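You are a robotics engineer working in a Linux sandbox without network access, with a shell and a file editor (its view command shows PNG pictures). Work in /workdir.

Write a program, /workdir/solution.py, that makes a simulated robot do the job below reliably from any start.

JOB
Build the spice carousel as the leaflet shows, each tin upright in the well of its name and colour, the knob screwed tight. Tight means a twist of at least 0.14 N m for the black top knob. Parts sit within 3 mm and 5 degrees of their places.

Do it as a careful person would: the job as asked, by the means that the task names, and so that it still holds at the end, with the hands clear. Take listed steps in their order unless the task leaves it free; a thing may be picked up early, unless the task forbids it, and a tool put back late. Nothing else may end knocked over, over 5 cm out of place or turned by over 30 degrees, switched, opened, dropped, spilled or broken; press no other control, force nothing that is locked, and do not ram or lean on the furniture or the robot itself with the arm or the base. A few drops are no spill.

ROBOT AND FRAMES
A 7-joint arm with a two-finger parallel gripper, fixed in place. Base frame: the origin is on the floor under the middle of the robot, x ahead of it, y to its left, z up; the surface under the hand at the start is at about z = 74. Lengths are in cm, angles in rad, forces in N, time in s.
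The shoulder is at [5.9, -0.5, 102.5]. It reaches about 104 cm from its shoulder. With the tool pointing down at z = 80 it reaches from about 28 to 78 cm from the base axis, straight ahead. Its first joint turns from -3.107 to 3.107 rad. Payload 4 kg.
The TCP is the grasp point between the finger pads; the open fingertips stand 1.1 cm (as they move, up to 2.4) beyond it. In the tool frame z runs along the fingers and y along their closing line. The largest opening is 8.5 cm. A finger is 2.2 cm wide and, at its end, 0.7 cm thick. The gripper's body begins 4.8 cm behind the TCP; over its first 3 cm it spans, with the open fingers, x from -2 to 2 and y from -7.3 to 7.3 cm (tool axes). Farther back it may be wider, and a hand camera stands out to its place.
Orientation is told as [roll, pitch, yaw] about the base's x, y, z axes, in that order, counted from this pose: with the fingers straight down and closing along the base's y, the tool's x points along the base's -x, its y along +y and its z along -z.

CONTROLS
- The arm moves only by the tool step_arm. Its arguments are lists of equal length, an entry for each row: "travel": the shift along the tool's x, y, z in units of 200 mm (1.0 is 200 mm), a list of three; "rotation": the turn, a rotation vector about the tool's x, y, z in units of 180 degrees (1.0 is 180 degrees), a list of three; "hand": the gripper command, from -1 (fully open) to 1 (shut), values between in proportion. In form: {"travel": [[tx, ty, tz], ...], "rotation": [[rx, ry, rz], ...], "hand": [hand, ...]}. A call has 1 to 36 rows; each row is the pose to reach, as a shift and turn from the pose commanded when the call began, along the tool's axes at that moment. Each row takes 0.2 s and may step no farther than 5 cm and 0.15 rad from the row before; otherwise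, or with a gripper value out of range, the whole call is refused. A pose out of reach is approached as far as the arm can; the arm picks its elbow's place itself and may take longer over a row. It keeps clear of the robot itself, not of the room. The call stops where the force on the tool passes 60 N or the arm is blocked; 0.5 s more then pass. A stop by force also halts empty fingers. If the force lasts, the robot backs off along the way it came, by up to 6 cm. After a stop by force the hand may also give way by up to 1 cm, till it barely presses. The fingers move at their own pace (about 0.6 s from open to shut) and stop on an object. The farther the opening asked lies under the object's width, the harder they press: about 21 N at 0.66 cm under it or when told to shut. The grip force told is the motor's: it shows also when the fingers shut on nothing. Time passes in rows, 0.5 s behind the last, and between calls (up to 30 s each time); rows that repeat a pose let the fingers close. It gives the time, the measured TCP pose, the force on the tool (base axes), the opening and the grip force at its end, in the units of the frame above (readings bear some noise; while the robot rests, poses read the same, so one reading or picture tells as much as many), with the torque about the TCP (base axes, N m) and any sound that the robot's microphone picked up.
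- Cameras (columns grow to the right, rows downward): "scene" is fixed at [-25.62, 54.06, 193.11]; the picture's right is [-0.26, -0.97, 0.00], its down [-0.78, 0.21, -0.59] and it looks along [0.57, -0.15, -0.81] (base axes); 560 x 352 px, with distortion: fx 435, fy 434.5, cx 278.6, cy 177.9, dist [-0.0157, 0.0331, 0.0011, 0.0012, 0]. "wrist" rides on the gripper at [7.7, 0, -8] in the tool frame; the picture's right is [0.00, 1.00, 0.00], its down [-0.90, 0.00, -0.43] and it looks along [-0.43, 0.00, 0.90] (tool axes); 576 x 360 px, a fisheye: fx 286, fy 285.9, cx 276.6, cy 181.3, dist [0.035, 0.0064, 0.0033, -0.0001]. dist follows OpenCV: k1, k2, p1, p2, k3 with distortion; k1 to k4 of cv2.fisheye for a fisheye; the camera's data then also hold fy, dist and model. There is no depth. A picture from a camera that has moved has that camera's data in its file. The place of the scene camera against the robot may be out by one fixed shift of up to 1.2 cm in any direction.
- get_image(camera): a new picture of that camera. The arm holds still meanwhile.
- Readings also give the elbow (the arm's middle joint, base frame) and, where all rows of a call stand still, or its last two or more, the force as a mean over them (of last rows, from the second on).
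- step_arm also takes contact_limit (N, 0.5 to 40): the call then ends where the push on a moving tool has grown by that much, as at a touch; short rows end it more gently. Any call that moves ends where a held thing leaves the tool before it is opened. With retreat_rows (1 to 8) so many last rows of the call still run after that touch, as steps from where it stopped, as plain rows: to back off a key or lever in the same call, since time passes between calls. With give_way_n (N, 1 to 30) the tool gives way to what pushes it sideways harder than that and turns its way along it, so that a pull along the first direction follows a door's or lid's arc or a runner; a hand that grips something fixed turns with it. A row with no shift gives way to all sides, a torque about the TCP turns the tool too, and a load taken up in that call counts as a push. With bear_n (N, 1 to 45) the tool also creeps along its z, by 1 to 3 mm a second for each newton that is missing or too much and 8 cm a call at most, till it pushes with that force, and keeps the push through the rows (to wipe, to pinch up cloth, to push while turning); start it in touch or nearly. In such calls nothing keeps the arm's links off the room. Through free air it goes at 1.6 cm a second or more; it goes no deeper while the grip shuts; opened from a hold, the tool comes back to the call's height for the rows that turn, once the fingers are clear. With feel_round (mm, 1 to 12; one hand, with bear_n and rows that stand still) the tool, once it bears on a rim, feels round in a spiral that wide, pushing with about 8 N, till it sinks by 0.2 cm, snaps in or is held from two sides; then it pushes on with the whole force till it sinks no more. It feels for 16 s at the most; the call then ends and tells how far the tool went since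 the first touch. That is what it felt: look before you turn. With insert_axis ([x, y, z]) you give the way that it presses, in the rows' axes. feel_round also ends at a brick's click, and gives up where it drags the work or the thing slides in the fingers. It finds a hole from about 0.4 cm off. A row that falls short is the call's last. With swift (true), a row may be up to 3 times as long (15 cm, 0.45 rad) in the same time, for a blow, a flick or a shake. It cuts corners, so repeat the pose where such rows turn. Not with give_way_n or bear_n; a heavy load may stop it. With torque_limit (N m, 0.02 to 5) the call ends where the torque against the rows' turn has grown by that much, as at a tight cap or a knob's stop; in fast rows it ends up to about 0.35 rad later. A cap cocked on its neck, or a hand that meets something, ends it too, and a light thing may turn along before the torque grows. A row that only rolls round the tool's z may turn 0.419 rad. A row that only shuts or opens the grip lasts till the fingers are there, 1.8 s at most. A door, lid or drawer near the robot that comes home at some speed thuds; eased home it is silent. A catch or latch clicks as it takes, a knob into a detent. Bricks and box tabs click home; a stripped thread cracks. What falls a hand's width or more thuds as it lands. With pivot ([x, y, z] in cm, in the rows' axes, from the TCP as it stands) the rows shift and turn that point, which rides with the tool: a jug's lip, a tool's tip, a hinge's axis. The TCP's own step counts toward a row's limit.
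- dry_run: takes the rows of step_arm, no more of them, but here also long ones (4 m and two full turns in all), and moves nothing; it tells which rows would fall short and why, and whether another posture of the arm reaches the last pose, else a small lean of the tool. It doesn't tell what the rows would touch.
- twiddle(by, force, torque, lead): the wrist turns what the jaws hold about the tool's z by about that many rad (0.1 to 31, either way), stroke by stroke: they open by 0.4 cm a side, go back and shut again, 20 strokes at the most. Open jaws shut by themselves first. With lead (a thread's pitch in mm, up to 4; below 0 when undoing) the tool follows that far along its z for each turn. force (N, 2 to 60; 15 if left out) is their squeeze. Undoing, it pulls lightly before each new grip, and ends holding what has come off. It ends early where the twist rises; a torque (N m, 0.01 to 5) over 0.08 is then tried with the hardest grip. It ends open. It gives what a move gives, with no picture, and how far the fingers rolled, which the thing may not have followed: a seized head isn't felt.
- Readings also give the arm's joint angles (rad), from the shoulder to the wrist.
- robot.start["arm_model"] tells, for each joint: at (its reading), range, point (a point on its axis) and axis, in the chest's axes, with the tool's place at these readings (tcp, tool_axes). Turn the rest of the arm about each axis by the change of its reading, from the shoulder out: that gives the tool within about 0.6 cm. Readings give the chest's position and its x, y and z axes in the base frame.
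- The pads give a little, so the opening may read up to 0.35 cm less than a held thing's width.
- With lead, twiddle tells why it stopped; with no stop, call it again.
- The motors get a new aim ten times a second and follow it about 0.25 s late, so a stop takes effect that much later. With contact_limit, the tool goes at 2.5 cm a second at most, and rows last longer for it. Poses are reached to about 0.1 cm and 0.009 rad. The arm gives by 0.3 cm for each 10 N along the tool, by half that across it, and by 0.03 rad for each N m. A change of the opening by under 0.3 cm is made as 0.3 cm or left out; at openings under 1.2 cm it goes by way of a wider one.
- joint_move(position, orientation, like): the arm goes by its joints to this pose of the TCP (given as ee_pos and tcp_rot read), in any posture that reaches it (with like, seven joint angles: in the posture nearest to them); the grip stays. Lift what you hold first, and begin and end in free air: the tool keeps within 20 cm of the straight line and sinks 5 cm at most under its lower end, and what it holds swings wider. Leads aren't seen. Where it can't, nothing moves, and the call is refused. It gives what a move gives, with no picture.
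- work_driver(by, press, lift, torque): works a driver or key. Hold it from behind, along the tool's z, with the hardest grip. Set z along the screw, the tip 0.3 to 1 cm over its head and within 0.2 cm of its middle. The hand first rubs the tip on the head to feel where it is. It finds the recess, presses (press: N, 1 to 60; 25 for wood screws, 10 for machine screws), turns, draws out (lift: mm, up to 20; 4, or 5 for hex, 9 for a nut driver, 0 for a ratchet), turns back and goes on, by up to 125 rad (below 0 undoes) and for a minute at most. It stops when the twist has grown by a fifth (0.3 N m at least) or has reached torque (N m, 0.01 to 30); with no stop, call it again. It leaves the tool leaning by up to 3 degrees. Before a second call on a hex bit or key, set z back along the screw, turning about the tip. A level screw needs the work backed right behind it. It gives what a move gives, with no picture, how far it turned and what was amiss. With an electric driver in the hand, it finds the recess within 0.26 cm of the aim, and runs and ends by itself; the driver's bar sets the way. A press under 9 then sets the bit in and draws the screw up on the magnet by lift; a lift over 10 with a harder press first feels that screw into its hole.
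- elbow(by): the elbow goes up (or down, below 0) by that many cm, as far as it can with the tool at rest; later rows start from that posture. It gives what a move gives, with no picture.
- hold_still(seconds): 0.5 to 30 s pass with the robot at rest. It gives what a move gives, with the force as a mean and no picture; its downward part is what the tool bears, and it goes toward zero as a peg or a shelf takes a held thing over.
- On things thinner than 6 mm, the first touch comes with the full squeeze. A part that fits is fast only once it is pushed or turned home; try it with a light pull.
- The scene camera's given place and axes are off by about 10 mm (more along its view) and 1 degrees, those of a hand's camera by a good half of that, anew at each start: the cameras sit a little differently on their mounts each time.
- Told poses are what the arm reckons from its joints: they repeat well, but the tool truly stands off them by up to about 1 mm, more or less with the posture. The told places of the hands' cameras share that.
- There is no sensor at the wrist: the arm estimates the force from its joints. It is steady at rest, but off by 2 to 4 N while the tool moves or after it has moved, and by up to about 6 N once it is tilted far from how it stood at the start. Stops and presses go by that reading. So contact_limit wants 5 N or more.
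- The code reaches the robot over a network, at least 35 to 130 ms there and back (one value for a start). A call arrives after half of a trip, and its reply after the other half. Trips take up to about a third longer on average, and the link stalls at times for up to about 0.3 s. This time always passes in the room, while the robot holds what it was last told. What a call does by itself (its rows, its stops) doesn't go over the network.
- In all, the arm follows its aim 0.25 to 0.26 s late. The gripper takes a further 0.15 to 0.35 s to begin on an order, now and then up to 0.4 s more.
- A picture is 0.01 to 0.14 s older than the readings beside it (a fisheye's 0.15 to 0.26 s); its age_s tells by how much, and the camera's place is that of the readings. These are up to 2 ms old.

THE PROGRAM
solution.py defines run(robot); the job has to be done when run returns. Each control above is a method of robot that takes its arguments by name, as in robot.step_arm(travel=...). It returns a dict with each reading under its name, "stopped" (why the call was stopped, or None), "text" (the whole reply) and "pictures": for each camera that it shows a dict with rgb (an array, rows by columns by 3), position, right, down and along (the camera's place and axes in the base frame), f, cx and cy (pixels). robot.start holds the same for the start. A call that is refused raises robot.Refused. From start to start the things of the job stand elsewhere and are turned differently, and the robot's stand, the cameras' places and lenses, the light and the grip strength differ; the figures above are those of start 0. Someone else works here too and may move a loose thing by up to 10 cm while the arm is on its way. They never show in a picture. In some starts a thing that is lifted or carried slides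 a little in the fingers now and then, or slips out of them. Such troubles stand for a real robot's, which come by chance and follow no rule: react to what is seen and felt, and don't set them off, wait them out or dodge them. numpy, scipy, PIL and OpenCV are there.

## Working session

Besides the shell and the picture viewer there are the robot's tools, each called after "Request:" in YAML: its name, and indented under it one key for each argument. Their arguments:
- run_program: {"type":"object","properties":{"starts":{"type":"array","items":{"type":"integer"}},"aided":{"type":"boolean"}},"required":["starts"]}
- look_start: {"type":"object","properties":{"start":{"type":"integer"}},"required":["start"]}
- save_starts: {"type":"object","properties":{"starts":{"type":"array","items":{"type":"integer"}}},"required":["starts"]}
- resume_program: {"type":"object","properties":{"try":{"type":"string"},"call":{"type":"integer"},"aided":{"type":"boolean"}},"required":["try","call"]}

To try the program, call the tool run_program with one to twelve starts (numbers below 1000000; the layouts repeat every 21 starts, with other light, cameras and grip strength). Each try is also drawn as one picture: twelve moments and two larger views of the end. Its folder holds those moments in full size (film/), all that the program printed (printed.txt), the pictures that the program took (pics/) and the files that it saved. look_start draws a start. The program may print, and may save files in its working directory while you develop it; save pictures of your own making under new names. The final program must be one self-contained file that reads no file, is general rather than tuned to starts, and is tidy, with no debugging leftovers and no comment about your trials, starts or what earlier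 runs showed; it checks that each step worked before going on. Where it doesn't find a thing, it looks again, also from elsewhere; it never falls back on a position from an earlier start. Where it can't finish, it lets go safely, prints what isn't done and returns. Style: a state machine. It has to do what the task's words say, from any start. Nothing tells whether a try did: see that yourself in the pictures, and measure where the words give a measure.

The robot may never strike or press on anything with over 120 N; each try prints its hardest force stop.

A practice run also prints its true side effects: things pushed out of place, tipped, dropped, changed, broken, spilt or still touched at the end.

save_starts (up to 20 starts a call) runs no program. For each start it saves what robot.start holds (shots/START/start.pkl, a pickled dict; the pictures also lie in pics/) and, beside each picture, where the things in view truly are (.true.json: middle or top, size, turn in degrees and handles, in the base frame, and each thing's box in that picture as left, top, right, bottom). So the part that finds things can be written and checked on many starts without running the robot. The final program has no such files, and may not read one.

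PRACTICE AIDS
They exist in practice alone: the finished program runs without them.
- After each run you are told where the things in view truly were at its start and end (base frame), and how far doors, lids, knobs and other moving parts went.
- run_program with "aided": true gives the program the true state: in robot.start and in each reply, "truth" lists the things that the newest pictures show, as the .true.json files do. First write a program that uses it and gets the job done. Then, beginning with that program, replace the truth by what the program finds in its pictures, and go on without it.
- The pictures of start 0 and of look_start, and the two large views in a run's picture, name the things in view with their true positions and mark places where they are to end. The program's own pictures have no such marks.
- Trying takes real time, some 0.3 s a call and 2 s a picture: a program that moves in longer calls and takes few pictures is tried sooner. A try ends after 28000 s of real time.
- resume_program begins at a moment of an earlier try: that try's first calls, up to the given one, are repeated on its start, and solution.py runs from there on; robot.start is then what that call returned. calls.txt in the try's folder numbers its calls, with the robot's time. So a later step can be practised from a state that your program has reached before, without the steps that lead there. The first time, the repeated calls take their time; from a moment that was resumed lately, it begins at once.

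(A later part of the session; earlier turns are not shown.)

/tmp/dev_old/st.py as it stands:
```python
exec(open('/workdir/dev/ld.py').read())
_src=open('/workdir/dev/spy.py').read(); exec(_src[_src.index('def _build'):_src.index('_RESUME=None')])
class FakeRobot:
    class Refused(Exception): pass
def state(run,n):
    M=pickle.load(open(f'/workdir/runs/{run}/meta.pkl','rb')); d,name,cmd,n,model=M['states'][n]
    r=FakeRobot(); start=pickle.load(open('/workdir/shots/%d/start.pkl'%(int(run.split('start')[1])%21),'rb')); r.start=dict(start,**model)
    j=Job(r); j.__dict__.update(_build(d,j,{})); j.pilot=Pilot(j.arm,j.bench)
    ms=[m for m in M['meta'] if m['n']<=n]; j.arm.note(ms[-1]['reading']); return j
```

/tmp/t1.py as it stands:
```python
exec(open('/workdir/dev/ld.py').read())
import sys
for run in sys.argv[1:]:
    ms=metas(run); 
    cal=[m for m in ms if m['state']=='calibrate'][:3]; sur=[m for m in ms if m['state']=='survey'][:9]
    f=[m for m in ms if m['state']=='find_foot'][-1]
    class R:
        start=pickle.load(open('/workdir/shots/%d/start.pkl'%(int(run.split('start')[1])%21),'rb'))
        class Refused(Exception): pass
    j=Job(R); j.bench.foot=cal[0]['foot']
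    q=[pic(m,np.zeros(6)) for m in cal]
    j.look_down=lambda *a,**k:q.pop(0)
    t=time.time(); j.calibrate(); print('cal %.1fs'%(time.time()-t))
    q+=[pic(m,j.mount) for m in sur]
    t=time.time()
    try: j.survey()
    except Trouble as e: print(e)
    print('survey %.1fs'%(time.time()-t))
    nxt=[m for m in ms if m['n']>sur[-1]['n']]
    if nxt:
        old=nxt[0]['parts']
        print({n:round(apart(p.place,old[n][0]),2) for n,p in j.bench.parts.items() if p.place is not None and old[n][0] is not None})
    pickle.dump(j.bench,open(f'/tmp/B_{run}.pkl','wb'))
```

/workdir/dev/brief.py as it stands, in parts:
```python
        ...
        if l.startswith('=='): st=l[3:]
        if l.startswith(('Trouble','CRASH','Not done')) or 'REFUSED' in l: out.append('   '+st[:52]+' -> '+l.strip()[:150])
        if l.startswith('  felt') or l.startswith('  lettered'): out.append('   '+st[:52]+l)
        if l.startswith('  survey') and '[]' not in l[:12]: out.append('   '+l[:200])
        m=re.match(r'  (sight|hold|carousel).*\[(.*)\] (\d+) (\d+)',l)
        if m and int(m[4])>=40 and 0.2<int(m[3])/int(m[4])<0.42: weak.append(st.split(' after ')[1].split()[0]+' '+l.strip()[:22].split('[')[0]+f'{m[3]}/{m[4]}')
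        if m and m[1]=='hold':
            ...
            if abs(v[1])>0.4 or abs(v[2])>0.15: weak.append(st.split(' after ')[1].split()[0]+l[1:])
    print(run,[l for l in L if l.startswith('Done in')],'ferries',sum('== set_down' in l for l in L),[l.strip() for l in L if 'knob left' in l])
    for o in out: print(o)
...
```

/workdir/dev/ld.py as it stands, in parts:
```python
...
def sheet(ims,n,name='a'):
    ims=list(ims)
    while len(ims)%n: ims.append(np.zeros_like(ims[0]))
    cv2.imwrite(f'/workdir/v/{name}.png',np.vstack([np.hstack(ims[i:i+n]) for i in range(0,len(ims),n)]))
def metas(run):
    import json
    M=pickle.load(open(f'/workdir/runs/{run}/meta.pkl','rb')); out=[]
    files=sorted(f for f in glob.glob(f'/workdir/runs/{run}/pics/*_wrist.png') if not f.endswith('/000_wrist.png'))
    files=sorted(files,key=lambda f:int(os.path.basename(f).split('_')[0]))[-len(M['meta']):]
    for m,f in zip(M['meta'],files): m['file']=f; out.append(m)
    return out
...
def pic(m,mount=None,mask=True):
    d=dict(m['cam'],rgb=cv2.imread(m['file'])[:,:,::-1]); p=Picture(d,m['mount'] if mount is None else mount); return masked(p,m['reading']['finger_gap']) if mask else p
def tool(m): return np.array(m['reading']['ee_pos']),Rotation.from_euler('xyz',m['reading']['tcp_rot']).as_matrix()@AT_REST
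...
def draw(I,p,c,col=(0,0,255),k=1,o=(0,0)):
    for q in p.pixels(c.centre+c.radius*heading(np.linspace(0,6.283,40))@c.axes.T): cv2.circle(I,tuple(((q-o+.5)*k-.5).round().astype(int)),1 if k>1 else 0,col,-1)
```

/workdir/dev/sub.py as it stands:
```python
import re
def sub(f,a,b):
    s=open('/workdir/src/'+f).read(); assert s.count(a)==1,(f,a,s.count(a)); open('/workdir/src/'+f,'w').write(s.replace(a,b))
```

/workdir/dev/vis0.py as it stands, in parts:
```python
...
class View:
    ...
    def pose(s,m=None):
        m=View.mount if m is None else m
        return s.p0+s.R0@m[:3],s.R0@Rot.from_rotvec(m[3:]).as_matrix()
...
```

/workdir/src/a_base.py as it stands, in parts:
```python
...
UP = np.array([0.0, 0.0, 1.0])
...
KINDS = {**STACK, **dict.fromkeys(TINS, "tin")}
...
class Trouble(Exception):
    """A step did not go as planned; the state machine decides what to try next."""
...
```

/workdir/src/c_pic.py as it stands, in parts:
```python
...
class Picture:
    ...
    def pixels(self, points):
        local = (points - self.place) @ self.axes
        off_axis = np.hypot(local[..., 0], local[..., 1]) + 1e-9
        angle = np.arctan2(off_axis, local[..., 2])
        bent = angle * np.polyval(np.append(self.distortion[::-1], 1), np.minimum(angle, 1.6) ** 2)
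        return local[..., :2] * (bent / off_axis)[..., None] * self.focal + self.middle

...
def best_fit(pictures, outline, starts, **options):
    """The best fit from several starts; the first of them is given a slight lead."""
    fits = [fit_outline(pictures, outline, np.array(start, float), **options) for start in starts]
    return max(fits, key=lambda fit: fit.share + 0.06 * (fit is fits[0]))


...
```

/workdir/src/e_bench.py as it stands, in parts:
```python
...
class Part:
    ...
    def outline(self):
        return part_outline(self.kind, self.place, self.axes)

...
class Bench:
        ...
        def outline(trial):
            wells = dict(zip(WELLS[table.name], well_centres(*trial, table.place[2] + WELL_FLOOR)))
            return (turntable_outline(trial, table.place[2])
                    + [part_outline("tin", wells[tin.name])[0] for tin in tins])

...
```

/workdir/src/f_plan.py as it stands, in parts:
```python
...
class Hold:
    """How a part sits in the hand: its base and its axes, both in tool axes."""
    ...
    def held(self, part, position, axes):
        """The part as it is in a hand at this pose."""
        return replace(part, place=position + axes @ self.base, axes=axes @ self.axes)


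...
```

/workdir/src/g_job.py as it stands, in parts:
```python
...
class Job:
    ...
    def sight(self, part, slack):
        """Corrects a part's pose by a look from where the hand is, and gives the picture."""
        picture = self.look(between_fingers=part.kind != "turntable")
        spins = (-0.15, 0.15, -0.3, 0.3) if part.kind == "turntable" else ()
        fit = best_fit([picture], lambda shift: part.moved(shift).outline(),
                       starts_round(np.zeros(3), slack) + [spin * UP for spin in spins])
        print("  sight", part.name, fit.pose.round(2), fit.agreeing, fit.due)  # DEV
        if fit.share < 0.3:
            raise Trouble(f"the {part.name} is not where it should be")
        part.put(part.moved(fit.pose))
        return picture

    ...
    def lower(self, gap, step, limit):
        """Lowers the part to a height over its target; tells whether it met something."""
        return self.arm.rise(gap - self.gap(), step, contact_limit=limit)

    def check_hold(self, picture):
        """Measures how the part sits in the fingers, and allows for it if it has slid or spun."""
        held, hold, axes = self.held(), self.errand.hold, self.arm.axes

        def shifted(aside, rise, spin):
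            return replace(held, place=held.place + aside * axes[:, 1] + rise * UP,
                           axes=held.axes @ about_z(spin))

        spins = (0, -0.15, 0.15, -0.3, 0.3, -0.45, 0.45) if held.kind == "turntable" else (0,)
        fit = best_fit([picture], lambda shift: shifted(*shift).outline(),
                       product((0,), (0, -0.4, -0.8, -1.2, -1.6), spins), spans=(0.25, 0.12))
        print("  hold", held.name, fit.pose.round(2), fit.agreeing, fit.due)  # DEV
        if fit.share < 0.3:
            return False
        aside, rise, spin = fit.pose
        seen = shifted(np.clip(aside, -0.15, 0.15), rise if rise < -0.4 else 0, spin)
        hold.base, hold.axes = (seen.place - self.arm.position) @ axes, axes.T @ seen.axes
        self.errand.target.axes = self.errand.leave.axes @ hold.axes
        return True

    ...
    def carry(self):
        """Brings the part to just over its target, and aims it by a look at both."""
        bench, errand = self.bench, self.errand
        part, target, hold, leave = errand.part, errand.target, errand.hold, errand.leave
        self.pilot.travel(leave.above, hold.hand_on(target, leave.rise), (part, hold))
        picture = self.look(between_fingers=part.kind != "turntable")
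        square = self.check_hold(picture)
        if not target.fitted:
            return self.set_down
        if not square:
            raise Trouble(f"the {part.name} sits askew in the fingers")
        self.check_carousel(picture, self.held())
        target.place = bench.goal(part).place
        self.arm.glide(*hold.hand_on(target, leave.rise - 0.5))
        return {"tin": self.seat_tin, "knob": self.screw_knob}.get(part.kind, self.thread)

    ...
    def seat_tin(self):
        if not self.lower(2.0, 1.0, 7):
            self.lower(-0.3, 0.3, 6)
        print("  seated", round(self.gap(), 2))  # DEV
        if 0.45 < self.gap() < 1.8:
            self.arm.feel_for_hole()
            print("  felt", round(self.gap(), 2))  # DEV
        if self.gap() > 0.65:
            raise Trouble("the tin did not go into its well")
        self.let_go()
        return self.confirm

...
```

```bash
cd /workdir; cat > /tmp/t6.py <<'E'
exec(open('/workdir/dev/st.py').read())
out=[]
for run in sorted(os.path.basename(r) for r in glob.glob('/workdir/runs/027*')):
  for m in metas(run):
    if m['state']=='carry' and KINDS[m['part']]=='tin':
        p=pic(m,mask=False); pos,ax=tool(m); held=Hold(*m['hold']).held(Part(m['part']),pos,ax)
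        sh=lambda a,r,s:replace(held,place=held.place+a*ax[:,1]+r*UP)
        f=best_fit([p],lambda s:sh(*s).outline(),product((0,),(0,-.4,-.8,-1.2,-1.6),(0,)),spans=(.25,.12))
        if f.share<.5 or f.pose[1]<-.38:
            c=p.pixels(held.middle).astype(int); o=c-[75,70]; k=2.5
            I=cv2.resize(cv2.imread(m['file'])[o[1]:o[1]+150,o[0]:o[0]+150],None,fx=k,fy=k,interpolation=cv2.INTER_CUBIC)
            for ci in held.outline(): draw(I,p,ci,k=k,o=o)
            cv2.putText(I,'%s %d %.2f %.2f'%(run[-3:],m['n'],f.share,f.pose[1]),(4,16),0,.55,(0,255,255),2); out.append(I)
sheet(out,4)
E
python3 /tmp/t6.py
```

```text
(no output)
```

View /workdir/v/a.png

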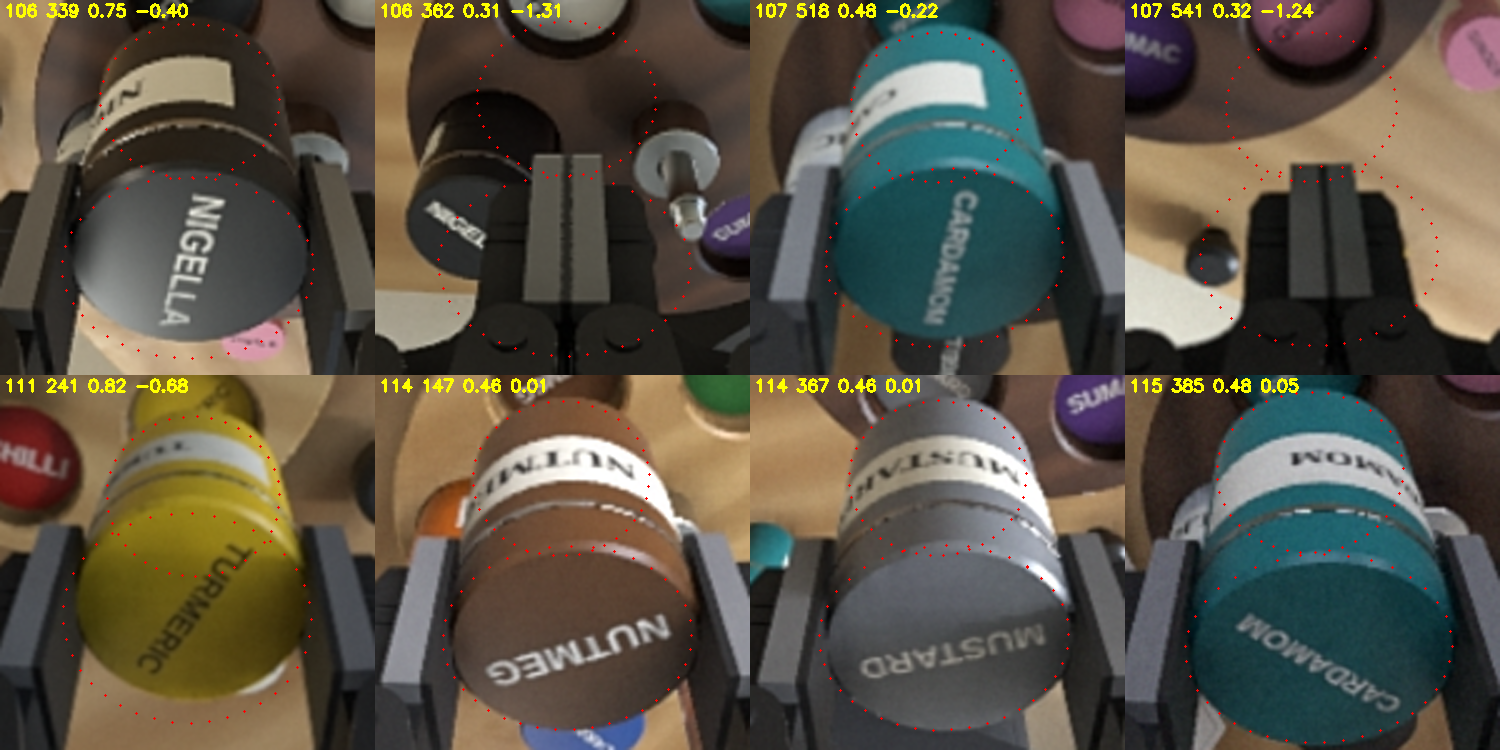

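```bash
cd /workdir; python3 - <<'E'
exec(open('/workdir/dev/sub.py').read())
sub('g_job.py','''        if fit.share < 0.3:
            raise Trouble(f"the {part.name} is not where''','''        if fit.share < 0.4:
            raise Trouble(f"the {part.name} is not where''')
sub('g_job.py','''        if fit.share < 0.3:
            return False''','''        if fit.share < 0.36:
            return False''')
sub('g_job.py','rise if rise < -0.4 else 0','rise if rise < -0.35 else 0')
sub('g_job.py','        if not square:\n','        if not square and self.setbacks[part.name] < 2:\n')
sub('g_job.py','            self.lower(-0.3, 0.3, 6)\n','            self.lower(-0.7, 0.3, 6)\n')
s=open('dev/brief.py').read()
s=s.replace("0.2<int(m[3])/int(m[4])<0.42","0.2<int(m[3])/int(m[4])<0.47").replace(" or 'REFUSED' in l","").replace("if l.startswith('  felt') or l.startswith('  lettered'):","if l.startswith('  felt') and float(l.split()[1])>.3:")
s=s.replace("[l.strip() for l in L if 'knob left' in l]","[l.strip() for l in L if 'knob left' in l or l.startswith('  caught')]").replace("l.strip()[:150]","l.strip().replace('; the commanded pose is now the measured one','')[:130]")
open('dev/brief.py','w').write(s)
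E
python3 dev/build.py dev; python3 /tmp/t1.py 027_start116 2>&1 | cut -c1-200
```

```text
calibrated 0.26 [ 0.95 -0.07  0.04  0.01 -0.01 -0.01] [56.2  34.01  0.03  0.01  0.07  0.04] [np.float64(0.1), np.float64(0.67), np.float64(0.52), np.float64(0.15)]
  leaflet 0.9336868899046161 [65.2  50.01 -0.69]
cal 1.2s
  leaflet 0.9549605669662318 [65.2  50.01 -0.69]
  survey [] [('first ring', array([32.45, 39.51, 74.  ]), array([0., 0., 1.]))]
survey 11.1s
{'first ring': 0.0, 'pale': 0.0, 'sleeve': 0.0, 'second ring': 0.0, 'dark': 0.0, 'collar': 0.0, 'knob': 0.0, 'caraway': 0.0, 'mace': 0.0, 'nutmeg': 0.0, 'fennel': 0.0, 'turmeric': 0.0, 'chilli': 0.0, 
```

Request:
run_program:
  starts: [110,111,117,118,119,120,121,122,123,124,125,132]
  aided: true

```text
start 110: the program ran to its end; ended at 1126 s after 567 calls; force stops 0; side effects: none; picture: runs/028_start110/film.png
truly, at the start (base frame, cm): carousel foot middle [49.7, 19.8, 84.3], turned 136.0 degrees; chilli tin middle [75.9, -5.2, 76.7], turned 172.0 degrees; turmeric tin middle [39.9, 8.4, 76.7], turned 130.0 degrees; fennel tin middle [84.7, -2.9, 76.7], turned -138.0 degrees; nutmeg tin middle [26.6, 62.2, 76.7], turned 2.0 degrees; mace tin middle [37.1, 58.3, 76.7], turned -80.0 degrees; caraway tin middle [44.1, 3.1, 76.7], turned 95.0 degrees; pale wooden turntable middle [40.1, 37.3, 75.8], turned -44.0 degrees; white bearing ring middle [17.6, 34.8, 74.5], turned -177.0 degrees; sumac tin middle [7.2, 43.5, 76.7], turned 139.0 degrees; ginger tin middle [78.4, -16.1, 76.7], turned 119.0 degrees; cardamom tin middle [27.4, 50.2, 76.7], turned 1.0 degrees; garlic tin middle [65.9, -15.3, 76.7], turned -154.0 degrees; nigella tin middle [94.6, 1.7, 76.7], turned -54.0 degrees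; mustard tin middle [19.6, 56.7, 76.7], turned -157.0 degrees; dark wooden turntable middle [67.5, 10.0, 75.8], turned -47.0 degrees
truly, at the end (base frame, cm): carousel foot middle [49.6, 19.8, 84.3], turned 136.0 degrees; chilli tin middle [44.8, 16.4, 80.8], turned -92.0 degrees; turmeric tin middle [50.0, 13.9, 80.8], turned 175.0 degrees; fennel tin middle [54.9, 17.2, 80.9], turned -33.0 degrees; nutmeg tin middle [54.4, 23.0, 80.9], turned -65.0 degrees; caraway tin middle [44.4, 22.2, 80.8], turned 115.0 degrees; pale wooden turntable middle [49.6, 19.7, 79.3], turned -55.0 degrees; sumac tin middle [46.4, 14.8, 91.2], turned 33.0 degrees; ginger tin middle [52.2, 14.5, 91.2], turned 148.0 degrees; cardamom tin middle [55.3, 19.5, 91.2], turned -104.0 degrees; garlic tin middle [52.6, 24.6, 91.2], turned -118.0 degrees; nigella tin middle [46.9, 24.8, 91.2], turned 48.0 degrees; mustard tin middle [43.8, 19.9, 91.2], turned 155.0 degrees; dark wooden turntable middle [49.6, 19.7, 89.7], turned -32.0 degrees; long steel spacer middle [49.6, 19.7, 84.0], turned 29.0 degrees; brass collar middle [49.6, 19.7, 92.5], turned -21.0 degrees
Trouble in grasp: stopped in lifting: stopped in row 7: the held thing left the tool; the commanded pose is now the measured one.
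Done: the carousel is built.
Done in 1310 s, 567 calls, fitted 19

start 111: the program ran to its end; ended at 1162 s after 600 calls; force stops 0; side effects: none; picture: runs/028_start111/film.png
truly, at the start (base frame, cm): carousel foot middle [50.8, 29.0, 84.3], turned -44.0 degrees; chilli tin middle [76.2, -0.4, 76.7], turned 55.0 degrees; turmeric tin middle [34.8, 68.0, 76.7], turned -146.0 degrees; fennel tin middle [58.7, 0.0, 76.7], turned 69.0 degrees; nutmeg tin middle [22.3, 55.9, 76.7], turned -73.0 degrees; mace tin middle [19.7, 48.1, 76.7], turned -46.0 degrees; caraway tin middle [52.6, 9.9, 76.7], turned -26.0 degrees; pale wooden turntable middle [42.5, 49.0, 75.8], turned -43.0 degrees; white bearing ring middle [36.1, 21.2, 74.5], turned -103.0 degrees; sumac tin middle [30.6, 61.2, 76.7], turned 175.0 degrees; ginger tin middle [95.8, 15.6, 76.7], turned -64.0 degrees; cardamom tin middle [27.7, 40.9, 76.7], turned -144.0 degrees; garlic tin middle [69.8, -8.5, 76.7], turned 45.0 degrees; nigella tin middle [81.2, 12.7, 76.7], turned 79.0 degrees; mustard tin middle [20.9, 33.5, 76.7], turned -14.0 degrees; dark wooden turntable middle [66.8, 18.5, 75.8], turned -44.0 degrees
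truly, at the end (base frame, cm): carousel foot middle [50.8, 29.0, 84.3], turned -44.0 degrees; chilli tin middle [45.1, 30.3, 80.8], turned 85.0 degrees; turmeric tin middle [46.9, 24.8, 80.9], turned 146.0 degrees; fennel tin middle [52.6, 23.5, 80.9], turned 144.0 degrees; nutmeg tin middle [56.5, 27.7, 80.8], turned -12.0 degrees; pale wooden turntable middle [50.8, 29.0, 79.3], turned -103.0 degrees; sumac tin middle [47.3, 24.5, 91.2], turned 77.0 degrees; ginger tin middle [53.0, 23.7, 91.2], turned -41.0 degrees; cardamom tin middle [56.6, 28.3, 91.2], turned 109.0 degrees; garlic tin middle [54.3, 33.6, 91.2], turned 76.0 degrees; nigella tin middle [48.5, 34.4, 91.2], turned 109.0 degrees; mustard tin middle [45.1, 29.8, 91.2], turned -44.0 degrees; dark wooden turntable middle [50.8, 29.1, 89.7], turned -37.0 degrees; long steel spacer middle [50.8, 29.0, 84.0], turned -153.0 degrees; brass collar middle [50.7, 29.0, 92.5], turned 25.0 degrees; black top knob middle [50.8, 29.0, 95.3], turned -56.0 degrees
Trouble in carry: stopped on the way: the held thing left the tool; the commanded pose is now the measured one.
Done: the carousel is built.
Done in 1267 s, 600 calls, fitted 19

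start 117: the program ran to its end; ended at 1064 s after 545 calls; force stops 0; side effects: none; picture: runs/028_start117/film.png
truly, at the start (base frame, cm): carousel foot middle [54.3, -2.8, 84.3], turned -96.0 degrees; chilli tin middle [38.6, -14.1, 76.7], turned -144.0 degrees; turmeric tin middle [51.9, 50.2, 76.7], turned -67.0 degrees; fennel tin middle [56.8, -38.5, 76.7], turned 30.0 degrees; nutmeg tin middle [76.6, 30.5, 76.7], turned 146.0 degrees; mace tin middle [49.1, 42.4, 76.7], turned 24.0 degrees; caraway tin middle [48.9, -41.7, 76.7], turned 83.0 degrees; pale wooden turntable middle [52.5, 17.1, 75.8], turned -90.0 degrees; white bearing ring middle [36.1, 25.2, 74.5], turned 56.0 degrees; sumac tin middle [67.6, 35.7, 76.7], turned -175.0 degrees; ginger tin middle [73.2, -40.1, 76.7], turned -140.0 degrees; cardamom tin middle [44.1, 34.1, 76.7], turned -92.0 degrees; garlic tin middle [64.1, -46.8, 76.7], turned 101.0 degrees; nigella tin middle [36.3, -43.5, 76.7], turned -87.0 degrees; mustard tin middle [37.4, 39.6, 76.7], turned 46.0 degrees; dark wooden turntable middle [52.1, -22.8, 75.8], turned -92.0 degrees
truly, at the end (base frame, cm): carousel foot middle [54.3, -2.8, 84.3], turned -97.0 degrees; chilli tin middle [49.3, 0.1, 80.8], turned -93.0 degrees; turmeric tin middle [49.2, -5.7, 80.8], turned -120.0 degrees; fennel tin middle [54.3, -8.7, 80.8], turned 121.0 degrees; nutmeg tin middle [59.4, -5.8, 80.8], turned -131.0 degrees; pale wooden turntable middle [54.3, -2.8, 79.3], turned -121.0 degrees; sumac tin middle [48.9, -4.9, 91.2], turned 87.0 degrees; ginger tin middle [53.3, -8.5, 91.2], turned -132.0 degrees; cardamom tin middle [58.8, -6.6, 91.2], turned 156.0 degrees; garlic tin middle [59.7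, -0.9, 91.2], turned 131.0 degrees; nigella tin middle [55.2, 2.8, 91.2], turned 11.0 degrees; mustard tin middle [49.9, 0.8, 91.2], turned -9.0 degrees; dark wooden turntable middle [54.3, -2.9, 89.7], turned -70.0 degrees; brass collar middle [54.2, -2.9, 92.5], turned 61.0 degrees; black top knob middle [54.3, -2.8, 95.3], turned 45.0 degrees
Trouble in confirm: the first ring has not stayed in its place.
Done: the carousel is built.
Done in 1320 s, 543 calls, fitted 19

start 118: the program ran to its end; ended at 1162 s after 795 calls; force stops 0; side effects: none; picture: runs/028_start118/film.png
truly, at the start (base frame, cm): carousel foot middle [54.7, 21.9, 84.3], turned -42.0 degrees; chilli tin middle [45.7, 7.0, 76.7], turned 11.0 degrees; turmeric tin middle [25.5, 30.8, 76.7], turned -129.0 degrees; fennel tin middle [76.1, -18.9, 76.7], turned -139.0 degrees; nutmeg tin middle [6.3, 47.1, 76.7], turned -141.0 degrees; mace tin middle [17.8, 53.0, 76.7], turned -135.0 degrees; caraway tin middle [79.8, -13.3, 76.7], turned 8.0 degrees; pale wooden turntable middle [36.9, 39.2, 75.8], turned -45.0 degrees; white bearing ring middle [28.0, 23.4, 74.5], turned 21.0 degrees; sumac tin middle [40.4, 58.0, 76.7], turned 53.0 degrees; ginger tin middle [67.2, -8.1, 76.7], turned -154.0 degrees; cardamom tin middle [23.8, 44.5, 76.7], turned 18.0 degrees; garlic tin middle [61.1, -14.0, 76.7], turned -28.0 degrees; nigella tin middle [53.7, -3.9, 76.7], turned 92.0 degrees; mustard tin middle [11.2, 41.4, 76.7], turned 7.0 degrees; dark wooden turntable middle [72.2, 8.5, 75.8], turned -125.0 degrees
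truly, at the end (base frame, cm): carousel foot middle [54.7, 21.9, 84.3], turned -42.0 degrees; chilli tin middle [49.3, 19.8, 80.9], turned 78.0 degrees; turmeric tin middle [53.8, 16.1, 80.8], turned -137.0 degrees; fennel tin middle [59.3, 18.1, 80.8], turned -35.0 degrees; nutmeg tin middle [60.3, 23.9, 80.8], turned 112.0 degrees; mace tin middle [55.7, 27.7, 80.8], turned -172.0 degrees; caraway tin middle [50.3, 25.6, 80.9], turned -5.0 degrees; pale wooden turntable middle [54.8, 21.9, 79.3], turned -70.0 degrees; sumac tin middle [49.4, 24.1, 91.2], turned 49.0 degrees; ginger tin middle [50.1, 18.3, 91.2], turned -139.0 degrees; cardamom tin middle [55.5, 16.2, 91.2], turned 10.0 degrees; garlic tin middle [60.0, 19.8, 91.2], turned -65.0 degrees; nigella tin middle [59.2, 25.5, 91.2], turned 108.0 degrees; mustard tin middle [53.8, 27.6, 91.2], turned -15.0 degrees; dark wooden turntable middle [54.7, 22.0, 89.7], turned -112.0 degrees; long steel spacer middle [54.7, 21.9, 84.0], turned 26.0 degrees
Trouble in carry: stopped on the way: the held thing left the tool; the commanded pose is now the measured one.
Trouble in grasp: stopped in lifting: stopped in row 7: the held thing left the tool; the commanded pose is now the measured one.
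Trouble in reach: the collar is not where it should be.
Trouble in grasp: the collar is not where it should be.
Trouble in reach: the collar is not where it should be.
Trouble in reach: the collar is not where it should be.
Trouble in reach: the collar is not where it should be.
Trouble in reach: the collar is not where it should be.
Not done: collar, knob not fitted.
Done in 1251 s, 795 calls, fitted 17

start 119: the program ran to its end; ended at 1040 s after 509 calls; force stops 0; side effects: none; picture: runs/028_start119/film.png
truly, at the start (base frame, cm): carousel foot middle [53.9, 15.8, 84.3], turned -56.0 degrees; chilli tin middle [72.8, -17.8, 76.7], turned 132.0 degrees; turmeric tin middle [15.3, 33.5, 76.7], turned 137.0 degrees; fennel tin middle [58.0, -9.6, 76.7], turned 149.0 degrees; nutmeg tin middle [41.6, 56.0, 76.7], turned 101.0 degrees; mace tin middle [34.7, 16.0, 76.7], turned 30.0 degrees; caraway tin middle [75.4, -24.1, 76.7], turned 150.0 degrees; pale wooden turntable middle [43.8, 33.9, 75.8], turned -45.0 degrees; white bearing ring middle [19.0, 40.8, 74.5], turned 97.0 degrees; sumac tin middle [21.9, 48.3, 76.7], turned 159.0 degrees; ginger tin middle [85.7, -13.0, 76.7], turned -163.0 degrees; cardamom tin middle [28.6, 27.5, 76.7], turned -62.0 degrees; garlic tin middle [52.2, -4.1, 76.7], turned 97.0 degrees; nigella tin middle [57.6, -0.4, 76.7], turned 133.0 degrees; mustard tin middle [35.7, 49.2, 76.7], turned 159.0 degrees; dark wooden turntable middle [73.7, 1.8, 75.8], turned -49.0 degrees
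truly, at the end (base frame, cm): carousel foot middle [53.9, 15.8, 84.3], turned -56.0 degrees; chilli tin middle [48.2, 15.0, 80.8], turned -146.0 degrees; turmeric tin middle [51.6, 10.4, 80.8], turned 96.0 degrees; mace tin middle [56.1, 21.2, 80.8], turned 31.0 degrees; caraway tin middle [50.3, 20.4, 80.8], turned -177.0 degrees; pale wooden turntable middle [53.9, 15.8, 79.3], turned -83.0 degrees; sumac tin middle [50.2, 11.4, 91.2], turned 61.0 degrees; ginger tin middle [55.9, 10.4, 91.2], turned -140.0 degrees; cardamom tin middle [59.6, 14.8, 91.2], turned -147.0 degrees; garlic tin middle [57.6, 20.2, 91.2], turned 120.0 degrees; nigella tin middle [51.9, 21.2, 91.2], turned 155.0 degrees; mustard tin middle [48.2, 16.9, 91.2], turned 119.0 degrees; dark wooden turntable middle [53.9, 15.8, 89.7], turned -40.0 degrees; brass collar middle [53.9, 15.7, 92.5], turned -117.0 degrees; black top knob middle [53.9, 15.8, 95.3], turned -9.0 degrees
Done: the carousel is built.
Done in 1203 s, 509 calls, fitted 19

start 120: the program ran to its end; ended at 1156 s after 647 calls; force stops 0; side effects: none; picture: runs/028_start120/film.png
truly, at the start (base frame, cm): carousel foot middle [64.1, 20.9, 84.3], turned 176.0 degrees; chilli tin middle [53.6, -0.8, 76.7], turned 39.0 degrees; turmeric tin middle [57.2, 41.9, 76.7], turned 6.0 degrees; fennel tin middle [53.8, -9.1, 76.7], turned 169.0 degrees; nutmeg tin middle [50.6, 52.0, 76.7], turned 60.0 degrees; mace tin middle [62.5, 61.5, 76.7], turned 106.0 degrees; caraway tin middle [44.4, -12.9, 76.7], turned 130.0 degrees; pale wooden turntable middle [71.3, 40.8, 75.8], turned -92.0 degrees; white bearing ring middle [48.5, 22.9, 74.5], turned 48.0 degrees; sumac tin middle [47.3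, 63.3, 76.7], turned -139.0 degrees; ginger tin middle [60.2, -23.1, 76.7], turned -126.0 degrees; cardamom tin middle [75.0, 59.8, 76.7], turned -99.0 degrees; garlic tin middle [68.6, -25.5, 76.7], turned -140.0 degrees; nigella tin middle [53.1, -21.6, 76.7], turned -136.0 degrees; mustard tin middle [56.8, 73.4, 76.7], turned -23.0 degrees; dark wooden turntable middle [71.8, 1.5, 75.8], turned 176.0 degrees
truly, at the end (base frame, cm): carousel foot middle [64.0, 20.9, 84.3], turned 176.0 degrees; chilli tin middle [60.0, 25.0, 80.8], turned 54.0 degrees; turmeric tin middle [58.4, 19.4, 80.9], turned -47.0 degrees; caraway tin middle [65.5, 26.5, 80.8], turned -176.0 degrees; pale wooden turntable middle [64.0, 20.9, 79.3], turned -135.0 degrees; sumac tin middle [62.5, 26.5, 91.2], turned -176.0 degrees; ginger tin middle [58.4, 22.4, 91.2], turned -149.0 degrees; cardamom tin middle [59.8, 16.9, 91.2], turned 146.0 degrees; garlic tin middle [65.4, 15.3, 91.2], turned -107.0 degrees; nigella tin middle [69.5, 19.3, 91.2], turned -41.0 degrees; mustard tin middle [68.2, 25.0, 91.2], turned -145.0 degrees; dark wooden turntable middle [64.0, 20.9, 89.7], turned -166.0 degrees; brass collar middle [63.9, 20.9, 92.5], turned 128.0 degrees; black top knob middle [64.0, 20.9, 95.3], turned 35.0 degrees
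Trouble in grasp: stopped in lifting: stopped in row 5: the held thing left the tool; the commanded pose is now the measured one.
Trouble in grasp: stopped in lifting: stopped in row 6: the held thing left the tool; the commanded pose is now the measured one.
Done: the carousel is built.
Done in 1289 s, 647 calls, fitted 19

start 121: the program ran to its end; ended at 1136 s after 569 calls; force stops 0; side effects: none; picture: runs/028_start121/film.png
truly, at the start (base frame, cm): carousel foot middle [55.7, 40.2, 84.3], turned -37.0 degrees; chilli tin middle [53.9, 7.8, 76.7], turned 64.0 degrees; turmeric tin middle [39.2, 76.6, 76.7], turned -76.0 degrees; fennel tin middle [75.0, -8.2, 76.7], turned -24.0 degrees; nutmeg tin middle [31.1, 35.3, 76.7], turned -166.0 degrees; mace tin middle [18.7, 55.8, 76.7], turned 4.0 degrees; caraway tin middle [81.0, 11.6, 76.7], turned 132.0 degrees; pale wooden turntable middle [40.3, 53.4, 75.8], turned 139.0 degrees; white bearing ring middle [38.0, 26.1, 74.5], turned -19.0 degrees; sumac tin middle [28.2, 67.4, 76.7], turned -15.0 degrees; ginger tin middle [68.8, -1.5, 76.7], turned 179.0 degrees; cardamom tin middle [18.2, 45.3, 76.7], turned -112.0 degrees; garlic tin middle [64.0, 7.1, 76.7], turned 114.0 degrees; nigella tin middle [57.8, 16.2, 76.7], turned 128.0 degrees; mustard tin middle [9.1, 64.5, 76.7], turned -108.0 degrees; dark wooden turntable middle [73.2, 23.4, 75.8], turned -130.0 degrees
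truly, at the end (base frame, cm): carousel foot middle [55.7, 40.2, 84.3], turned -37.0 degrees; turmeric tin middle [55.1, 46.0, 80.8], turned -144.0 degrees; fennel tin middle [50.5, 42.4, 80.8], turned -66.0 degrees; nutmeg tin middle [51.2, 36.8, 80.8], turned 157.0 degrees; pale wooden turntable middle [55.8, 40.3, 79.3], turned 128.0 degrees; sumac tin middle [50.5, 42.6, 91.2], turned -22.0 degrees; ginger tin middle [51.2, 36.8, 91.2], turned -176.0 degrees; cardamom tin middle [56.5, 34.5, 91.2], turned -129.0 degrees; garlic tin middle [61.0, 37.9, 91.2], turned 169.0 degrees; nigella tin middle [60.4, 43.6, 91.2], turned 112.0 degrees; mustard tin middle [55.2, 46.1, 91.2], turned -131.0 degrees; dark wooden turntable middle [55.8, 40.2, 89.7], turned -114.0 degrees; brass collar middle [55.8, 40.2, 92.5], turned -75.0 degrees; black top knob middle [55.7, 40.2, 95.3], turned 173.0 degrees
Trouble in thread: the pale did not come to rest on its seat.
Trouble in carry: stopped on the way: the held thing left the tool; the commanded pose is now the measured one.
Done: the carousel is built.
Done in 1353 s, 569 calls, fitted 19

start 122: the program ran to its end; ended at 1162 s after 628 calls; force stops 0; side effects: none; picture: runs/028_start122/film.png
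truly, at the start (base frame, cm): carousel foot middle [56.7, 31.6, 84.3], turned -42.0 degrees; chilli tin middle [65.0, 2.5, 76.7], turned -145.0 degrees; turmeric tin middle [13.9, 55.1, 76.7], turned -84.0 degrees; fennel tin middle [55.8, 5.1, 76.7], turned -64.0 degrees; nutmeg tin middle [20.4, 67.0, 76.7], turned 90.0 degrees; mace tin middle [18.6, 45.0, 76.7], turned -173.0 degrees; caraway tin middle [69.5, -2.7, 76.7], turned -160.0 degrees; pale wooden turntable middle [38.6, 43.5, 75.8], turned -56.0 degrees; white bearing ring middle [34.5, 27.8, 74.5], turned -133.0 degrees; sumac tin middle [27.0, 30.1, 76.7], turned -41.0 degrees; ginger tin middle [100.0, 13.9, 76.7], turned 27.0 degrees; cardamom tin middle [20.0, 32.4, 76.7], turned 25.0 degrees; garlic tin middle [49.3, 10.5, 76.7], turned 151.0 degrees; nigella tin middle [82.9, -9.4, 76.7], turned 172.0 degrees; mustard tin middle [30.5, 57.8, 76.7], turned -144.0 degrees; dark wooden turntable middle [71.3, 15.5, 75.8], turned -45.0 degrees
truly, at the end (base frame, cm): carousel foot middle [56.7, 31.6, 84.3], turned -42.0 degrees; turmeric tin middle [52.1, 28.1, 80.8], turned -161.0 degrees; fennel tin middle [57.5, 25.9, 80.8], turned -5.0 degrees; nutmeg tin middle [62.2, 29.3, 80.8], turned 149.0 degrees; pale wooden turntable middle [56.7, 31.6, 79.3], turned -113.0 degrees; sumac tin middle [53.0, 27.2, 91.2], turned -124.0 degrees; ginger tin middle [58.7, 26.1, 91.2], turned 79.0 degrees; cardamom tin middle [62.4, 30.5, 91.2], turned -57.0 degrees; garlic tin middle [60.4, 35.9, 91.2], turned 160.0 degrees; nigella tin middle [54.8, 37.0, 91.2], turned -146.0 degrees; mustard tin middle [51.0, 32.5, 91.2], turned 173.0 degrees; dark wooden turntable middle [56.7, 31.5, 89.7],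 turned -40.0 degrees; brass collar middle [56.7, 31.6, 92.5], turned 96.0 degrees; black top knob middle [56.7, 31.6, 95.3], turned 125.0 degrees; carousel leaflet middle [77.0, 44.0, 87.3], turned -38.0 degrees
Trouble in reach: the nutmeg is not where it should be.
Trouble in carry: stopped on the way: the held thing left the tool; the commanded pose is now the measured one.
Done: the carousel is built.
Done in 1346 s, 628 calls, fitted 19

start 123: the program ran to its end; ended at 1112 s after 529 calls; force stops 0; side effects: none; picture: runs/028_start123/film.png
truly, at the start (base frame, cm): carousel foot middle [68.0, 23.2, 84.3], turned -50.0 degrees; chilli tin middle [80.4, -20.1, 76.7], turned -173.0 degrees; turmeric tin middle [37.2, 50.7, 76.7], turned -168.0 degrees; fennel tin middle [59.2, 12.4, 76.7], turned -72.0 degrees; nutmeg tin middle [43.7, 31.0, 76.7], turned -30.0 degrees; mace tin middle [40.6, 41.6, 76.7], turned -160.0 degrees; caraway tin middle [88.2, -23.7, 76.7], turned 51.0 degrees; pale wooden turntable middle [55.9, 38.0, 75.8], turned -46.0 degrees; white bearing ring middle [49.9, 17.6, 74.5], turned -62.0 degrees; sumac tin middle [24.6, 46.7, 76.7], turned -118.0 degrees; ginger tin middle [91.7, -13.2, 76.7], turned 64.0 degrees; cardamom tin middle [31.5, 59.9, 76.7], turned 4.0 degrees; garlic tin middle [60.1, -1.4, 76.7], turned -157.0 degrees; nigella tin middle [74.9, -5.0, 76.7], turned 105.0 degrees; mustard tin middle [47.1, 54.9, 76.7], turned 152.0 degrees; dark wooden turntable middle [87.5, 6.2, 75.8], turned -15.0 degrees
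truly, at the end (base frame, cm): carousel foot middle [67.9, 23.2, 84.3], turned -50.0 degrees; chilli tin middle [63.3, 19.8, 80.8], turned 174.0 degrees; turmeric tin middle [68.6, 17.5, 80.8], turned -166.0 degrees; fennel tin middle [73.3, 20.9, 80.8], turned 6.0 degrees; nutmeg tin middle [72.7, 26.6, 80.8], turned -5.0 degrees; pale wooden turntable middle [68.0, 23.2, 79.3], turned -54.0 degrees; sumac tin middle [67.9, 17.4, 91.2], turned -179.0 degrees; ginger tin middle [72.9, 20.3, 91.2], turned 162.0 degrees; cardamom tin middle [73.0, 26.0, 91.2], turned -55.0 degrees; garlic tin middle [67.9, 29.0, 91.2], turned -103.0 degrees; nigella tin middle [63.0, 26.1, 91.2], turned 156.0 degrees; mustard tin middle [63.0, 20.4, 91.2], turned 122.0 degrees; dark wooden turntable middle [67.9, 23.2, 89.7], turned 0.0 degrees; brass collar middle [68.0, 23.2, 92.5], turned 116.0 degrees; black top knob middle [67.9, 23.2, 95.3], turned 29.0 degrees
Done: the carousel is built.
Done in 1295 s, 529 calls, fitted 19

start 124: the program ran to its end; ended at 1031 s after 537 calls; force stops 0; side effects: none; picture: runs/028_start124/film.png
truly, at the start (base frame, cm): carousel foot middle [62.5, 20.0, 84.3], turned -55.0 degrees; chilli tin middle [85.8, -23.0, 76.7], turned 92.0 degrees; turmeric tin middle [25.6, 44.5, 76.7], turned -152.0 degrees; fennel tin middle [58.1, -8.1, 76.7], turned -135.0 degrees; nutmeg tin middle [20.5, 51.6, 76.7], turned -74.0 degrees; mace tin middle [53.5, 9.5, 76.7], turned 159.0 degrees; caraway tin middle [101.9, 3.1, 76.7], turned 38.0 degrees; pale wooden turntable middle [43.3, 37.8, 75.8], turned 85.0 degrees; white bearing ring middle [48.7, 13.5, 74.5], turned 42.0 degrees; sumac tin middle [28.8,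 60.4, 76.7], turned -65.0 degrees; ginger tin middle [95.2, -7.4, 76.7], turned 168.0 degrees; cardamom tin middle [20.0, 34.7, 76.7], turned 103.0 degrees; garlic tin middle [65.7, 2.8, 76.7], turned -132.0 degrees; nigella tin middle [78.6, -15.4, 76.7], turned 147.0 degrees; mustard tin middle [30.5, 25.9, 76.7], turned 3.0 degrees; dark wooden turntable middle [82.1, 8.7, 75.8], turned -27.0 degrees
truly, at the end (base frame, cm): carousel foot middle [62.4, 20.0, 84.3], turned -58.0 degrees; chilli tin middle [66.6, 15.9, 80.8], turned 157.0 degrees; turmeric tin middle [68.2, 21.4, 80.8], turned 117.0 degrees; mace tin middle [56.9, 18.6, 80.8], turned 142.0 degrees; caraway tin middle [60.9, 14.5, 80.8], turned 73.0 degrees; pale wooden turntable middle [62.4, 20.0, 79.3], turned 44.0 degrees; sumac tin middle [61.6, 14.4, 91.2], turned -134.0 degrees; ginger tin middle [66.9, 16.5, 91.2], turned 138.0 degrees; cardamom tin middle [67.9, 22.0, 91.2], turned 20.0 degrees; garlic tin middle [63.3, 25.7, 91.2], turned -125.0 degrees; nigella tin middle [58.1, 23.7, 91.2], turned -155.0 degrees; mustard tin middle [57.1, 18.0, 91.2], turned -29.0 degrees; dark wooden turntable middle [62.4, 20.1, 89.7], turned -9.0 degrees; brass collar middle [62.4, 20.0, 92.5], turned 133.0 degrees; black top knob middle [62.4, 20.0, 95.3], turned -14.0 degrees
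Done: the carousel is built.
Done in 1259 s, 537 calls, fitted 19

start 125: the program ran to its end; ended at 956 s after 500 calls; force stops 0; side effects: none; picture: runs/028_start125/film.png
truly, at the start (base frame, cm): carousel foot middle [52.5, 29.5, 84.3], turned -46.0 degrees; chilli tin middle [40.4, 8.2, 76.7], turned 125.0 degrees; turmeric tin middle [17.2, 35.3, 76.7], turned 18.0 degrees; fennel tin middle [69.0, -16.6, 76.7], turned -1.0 degrees; nutmeg tin middle [13.5, 59.0, 76.7], turned 22.0 degrees; mace tin middle [26.5, 58.0, 76.7], turned -176.0 degrees; caraway tin middle [69.6, -7.3, 76.7], turned 160.0 degrees; pale wooden turntable middle [34.8, 38.6, 75.8], turned -44.0 degrees; white bearing ring middle [32.2, 19.5, 74.5], turned 144.0 degrees; sumac tin middle [7.9, 38.2, 76.7], turned 142.0 degrees; ginger tin middle [55.2, 1.1, 76.7], turned 18.0 degrees; cardamom tin middle [36.7, 13.5, 76.7], turned 63.0 degrees; garlic tin middle [79.8, -13.6, 76.7], turned 154.0 degrees; nigella tin middle [78.4, -2.7, 76.7], turned -136.0 degrees; mustard tin middle [25.1, 28.9, 76.7], turned 138.0 degrees; dark wooden turntable middle [70.5, 11.7, 75.8], turned -41.0 degrees
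truly, at the end (base frame, cm): carousel foot middle [52.4, 29.5, 84.3], turned -46.0 degrees; chilli tin middle [47.3, 26.7, 80.8], turned 110.0 degrees; mace tin middle [52.6, 35.3, 80.8], turned 161.0 degrees; caraway tin middle [47.5, 32.6, 80.8], turned 167.0 degrees; pale wooden turntable middle [52.5, 29.5, 79.3], turned -61.0 degrees; sumac tin middle [49.6, 24.5, 91.2], turned 37.0 degrees; ginger tin middle [55.4, 24.7, 91.2], turned 46.0 degrees; cardamom tin middle [58.1, 29.7, 91.2], turned 8.0 degrees; garlic tin middle [55.1, 34.6, 91.2], turned -163.0 degrees; nigella tin middle [49.4, 34.5, 91.2], turned -102.0 degrees; mustard tin middle [46.6, 29.4, 91.2], turned 112.0 degrees; dark wooden turntable middle [52.4, 29.5, 89.7], turned -28.0 degrees; long steel spacer middle [52.4, 29.5, 84.0], turned 179.0 degrees; brass collar middle [52.4, 29.5, 92.5], turned 137.0 degrees; black top knob middle [52.4, 29.5, 95.3], turned 88.0 degrees; carousel leaflet middle [73.7, 43.7, 87.3], turned -55.0 degrees
Done: the carousel is built.
Done in 1157 s, 500 calls, fitted 19

start 132: the program ran to its end; ended at 1181 s after 647 calls; force stops 0; side effects: none; picture: runs/028_start132/film.png
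truly, at the start (base frame, cm): carousel foot middle [50.8, 29.0, 84.3], turned -44.0 degrees; chilli tin middle [76.2, -0.4, 76.7], turned 55.0 degrees; turmeric tin middle [34.8, 68.0, 76.7], turned -146.0 degrees; fennel tin middle [58.7, 0.0, 76.7], turned 69.0 degrees; nutmeg tin middle [22.3, 55.9, 76.7], turned -73.0 degrees; mace tin middle [19.7, 48.1, 76.7], turned -46.0 degrees; caraway tin middle [52.6, 9.9, 76.7], turned -26.0 degrees; pale wooden turntable middle [42.5, 49.0, 75.8], turned -43.0 degrees; white bearing ring middle [36.1, 21.2, 74.5], turned -103.0 degrees; sumac tin middle [30.6, 61.2, 76.7], turned 175.0 degrees; ginger tin middle [95.8, 15.6, 76.7], turned -64.0 degrees; cardamom tin middle [27.7, 40.9, 76.7], turned -144.0 degrees; garlic tin middle [69.8, -8.5, 76.7], turned 45.0 degrees; nigella tin middle [81.2, 12.7, 76.7], turned 79.0 degrees; mustard tin middle [20.9, 33.5, 76.7], turned -14.0 degrees; dark wooden turntable middle [66.8, 18.5, 75.8], turned -44.0 degrees
truly, at the end (base frame, cm): carousel foot middle [50.8, 29.0, 84.3], turned -44.0 degrees; chilli tin middle [45.1, 29.7, 80.8], turned 108.0 degrees; turmeric tin middle [47.4, 24.4, 80.8], turned 154.0 degrees; mace tin middle [54.4, 33.7, 80.8], turned -105.0 degrees; caraway tin middle [48.5, 34.3, 80.8], turned 36.0 degrees; pale wooden turntable middle [50.8, 29.0, 79.3], turned -97.0 degrees; sumac tin middle [47.3, 24.5, 91.2], turned 78.0 degrees; ginger tin middle [53.0, 23.7, 91.2], turned 41.0 degrees; cardamom tin middle [56.6, 28.2, 91.2], turned 110.0 degrees; garlic tin middle [54.4, 33.5, 91.2], turned 75.0 degrees; nigella tin middle [48.7, 34.3, 91.2], turned 108.0 degrees; mustard tin middle [45.1, 29.8, 91.2], turned -59.0 degrees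; dark wooden turntable middle [50.9, 29.0, 89.7], turned -38.0 degrees; brass collar middle [50.9, 29.0, 92.5], turned 25.0 degrees; black top knob middle [50.8, 29.0, 95.3], turned -55.0 degrees
Trouble in grasp: stopped in lifting: stopped in row 6: the held thing left the tool; the commanded pose is now the measured one.
Trouble in grasp: stopped in lifting: stopped in row 6: the held thing left the tool; the commanded pose is now the measured one.
Done: the carousel is built.
Done in 1317 s, 647 calls, fitted 19
```

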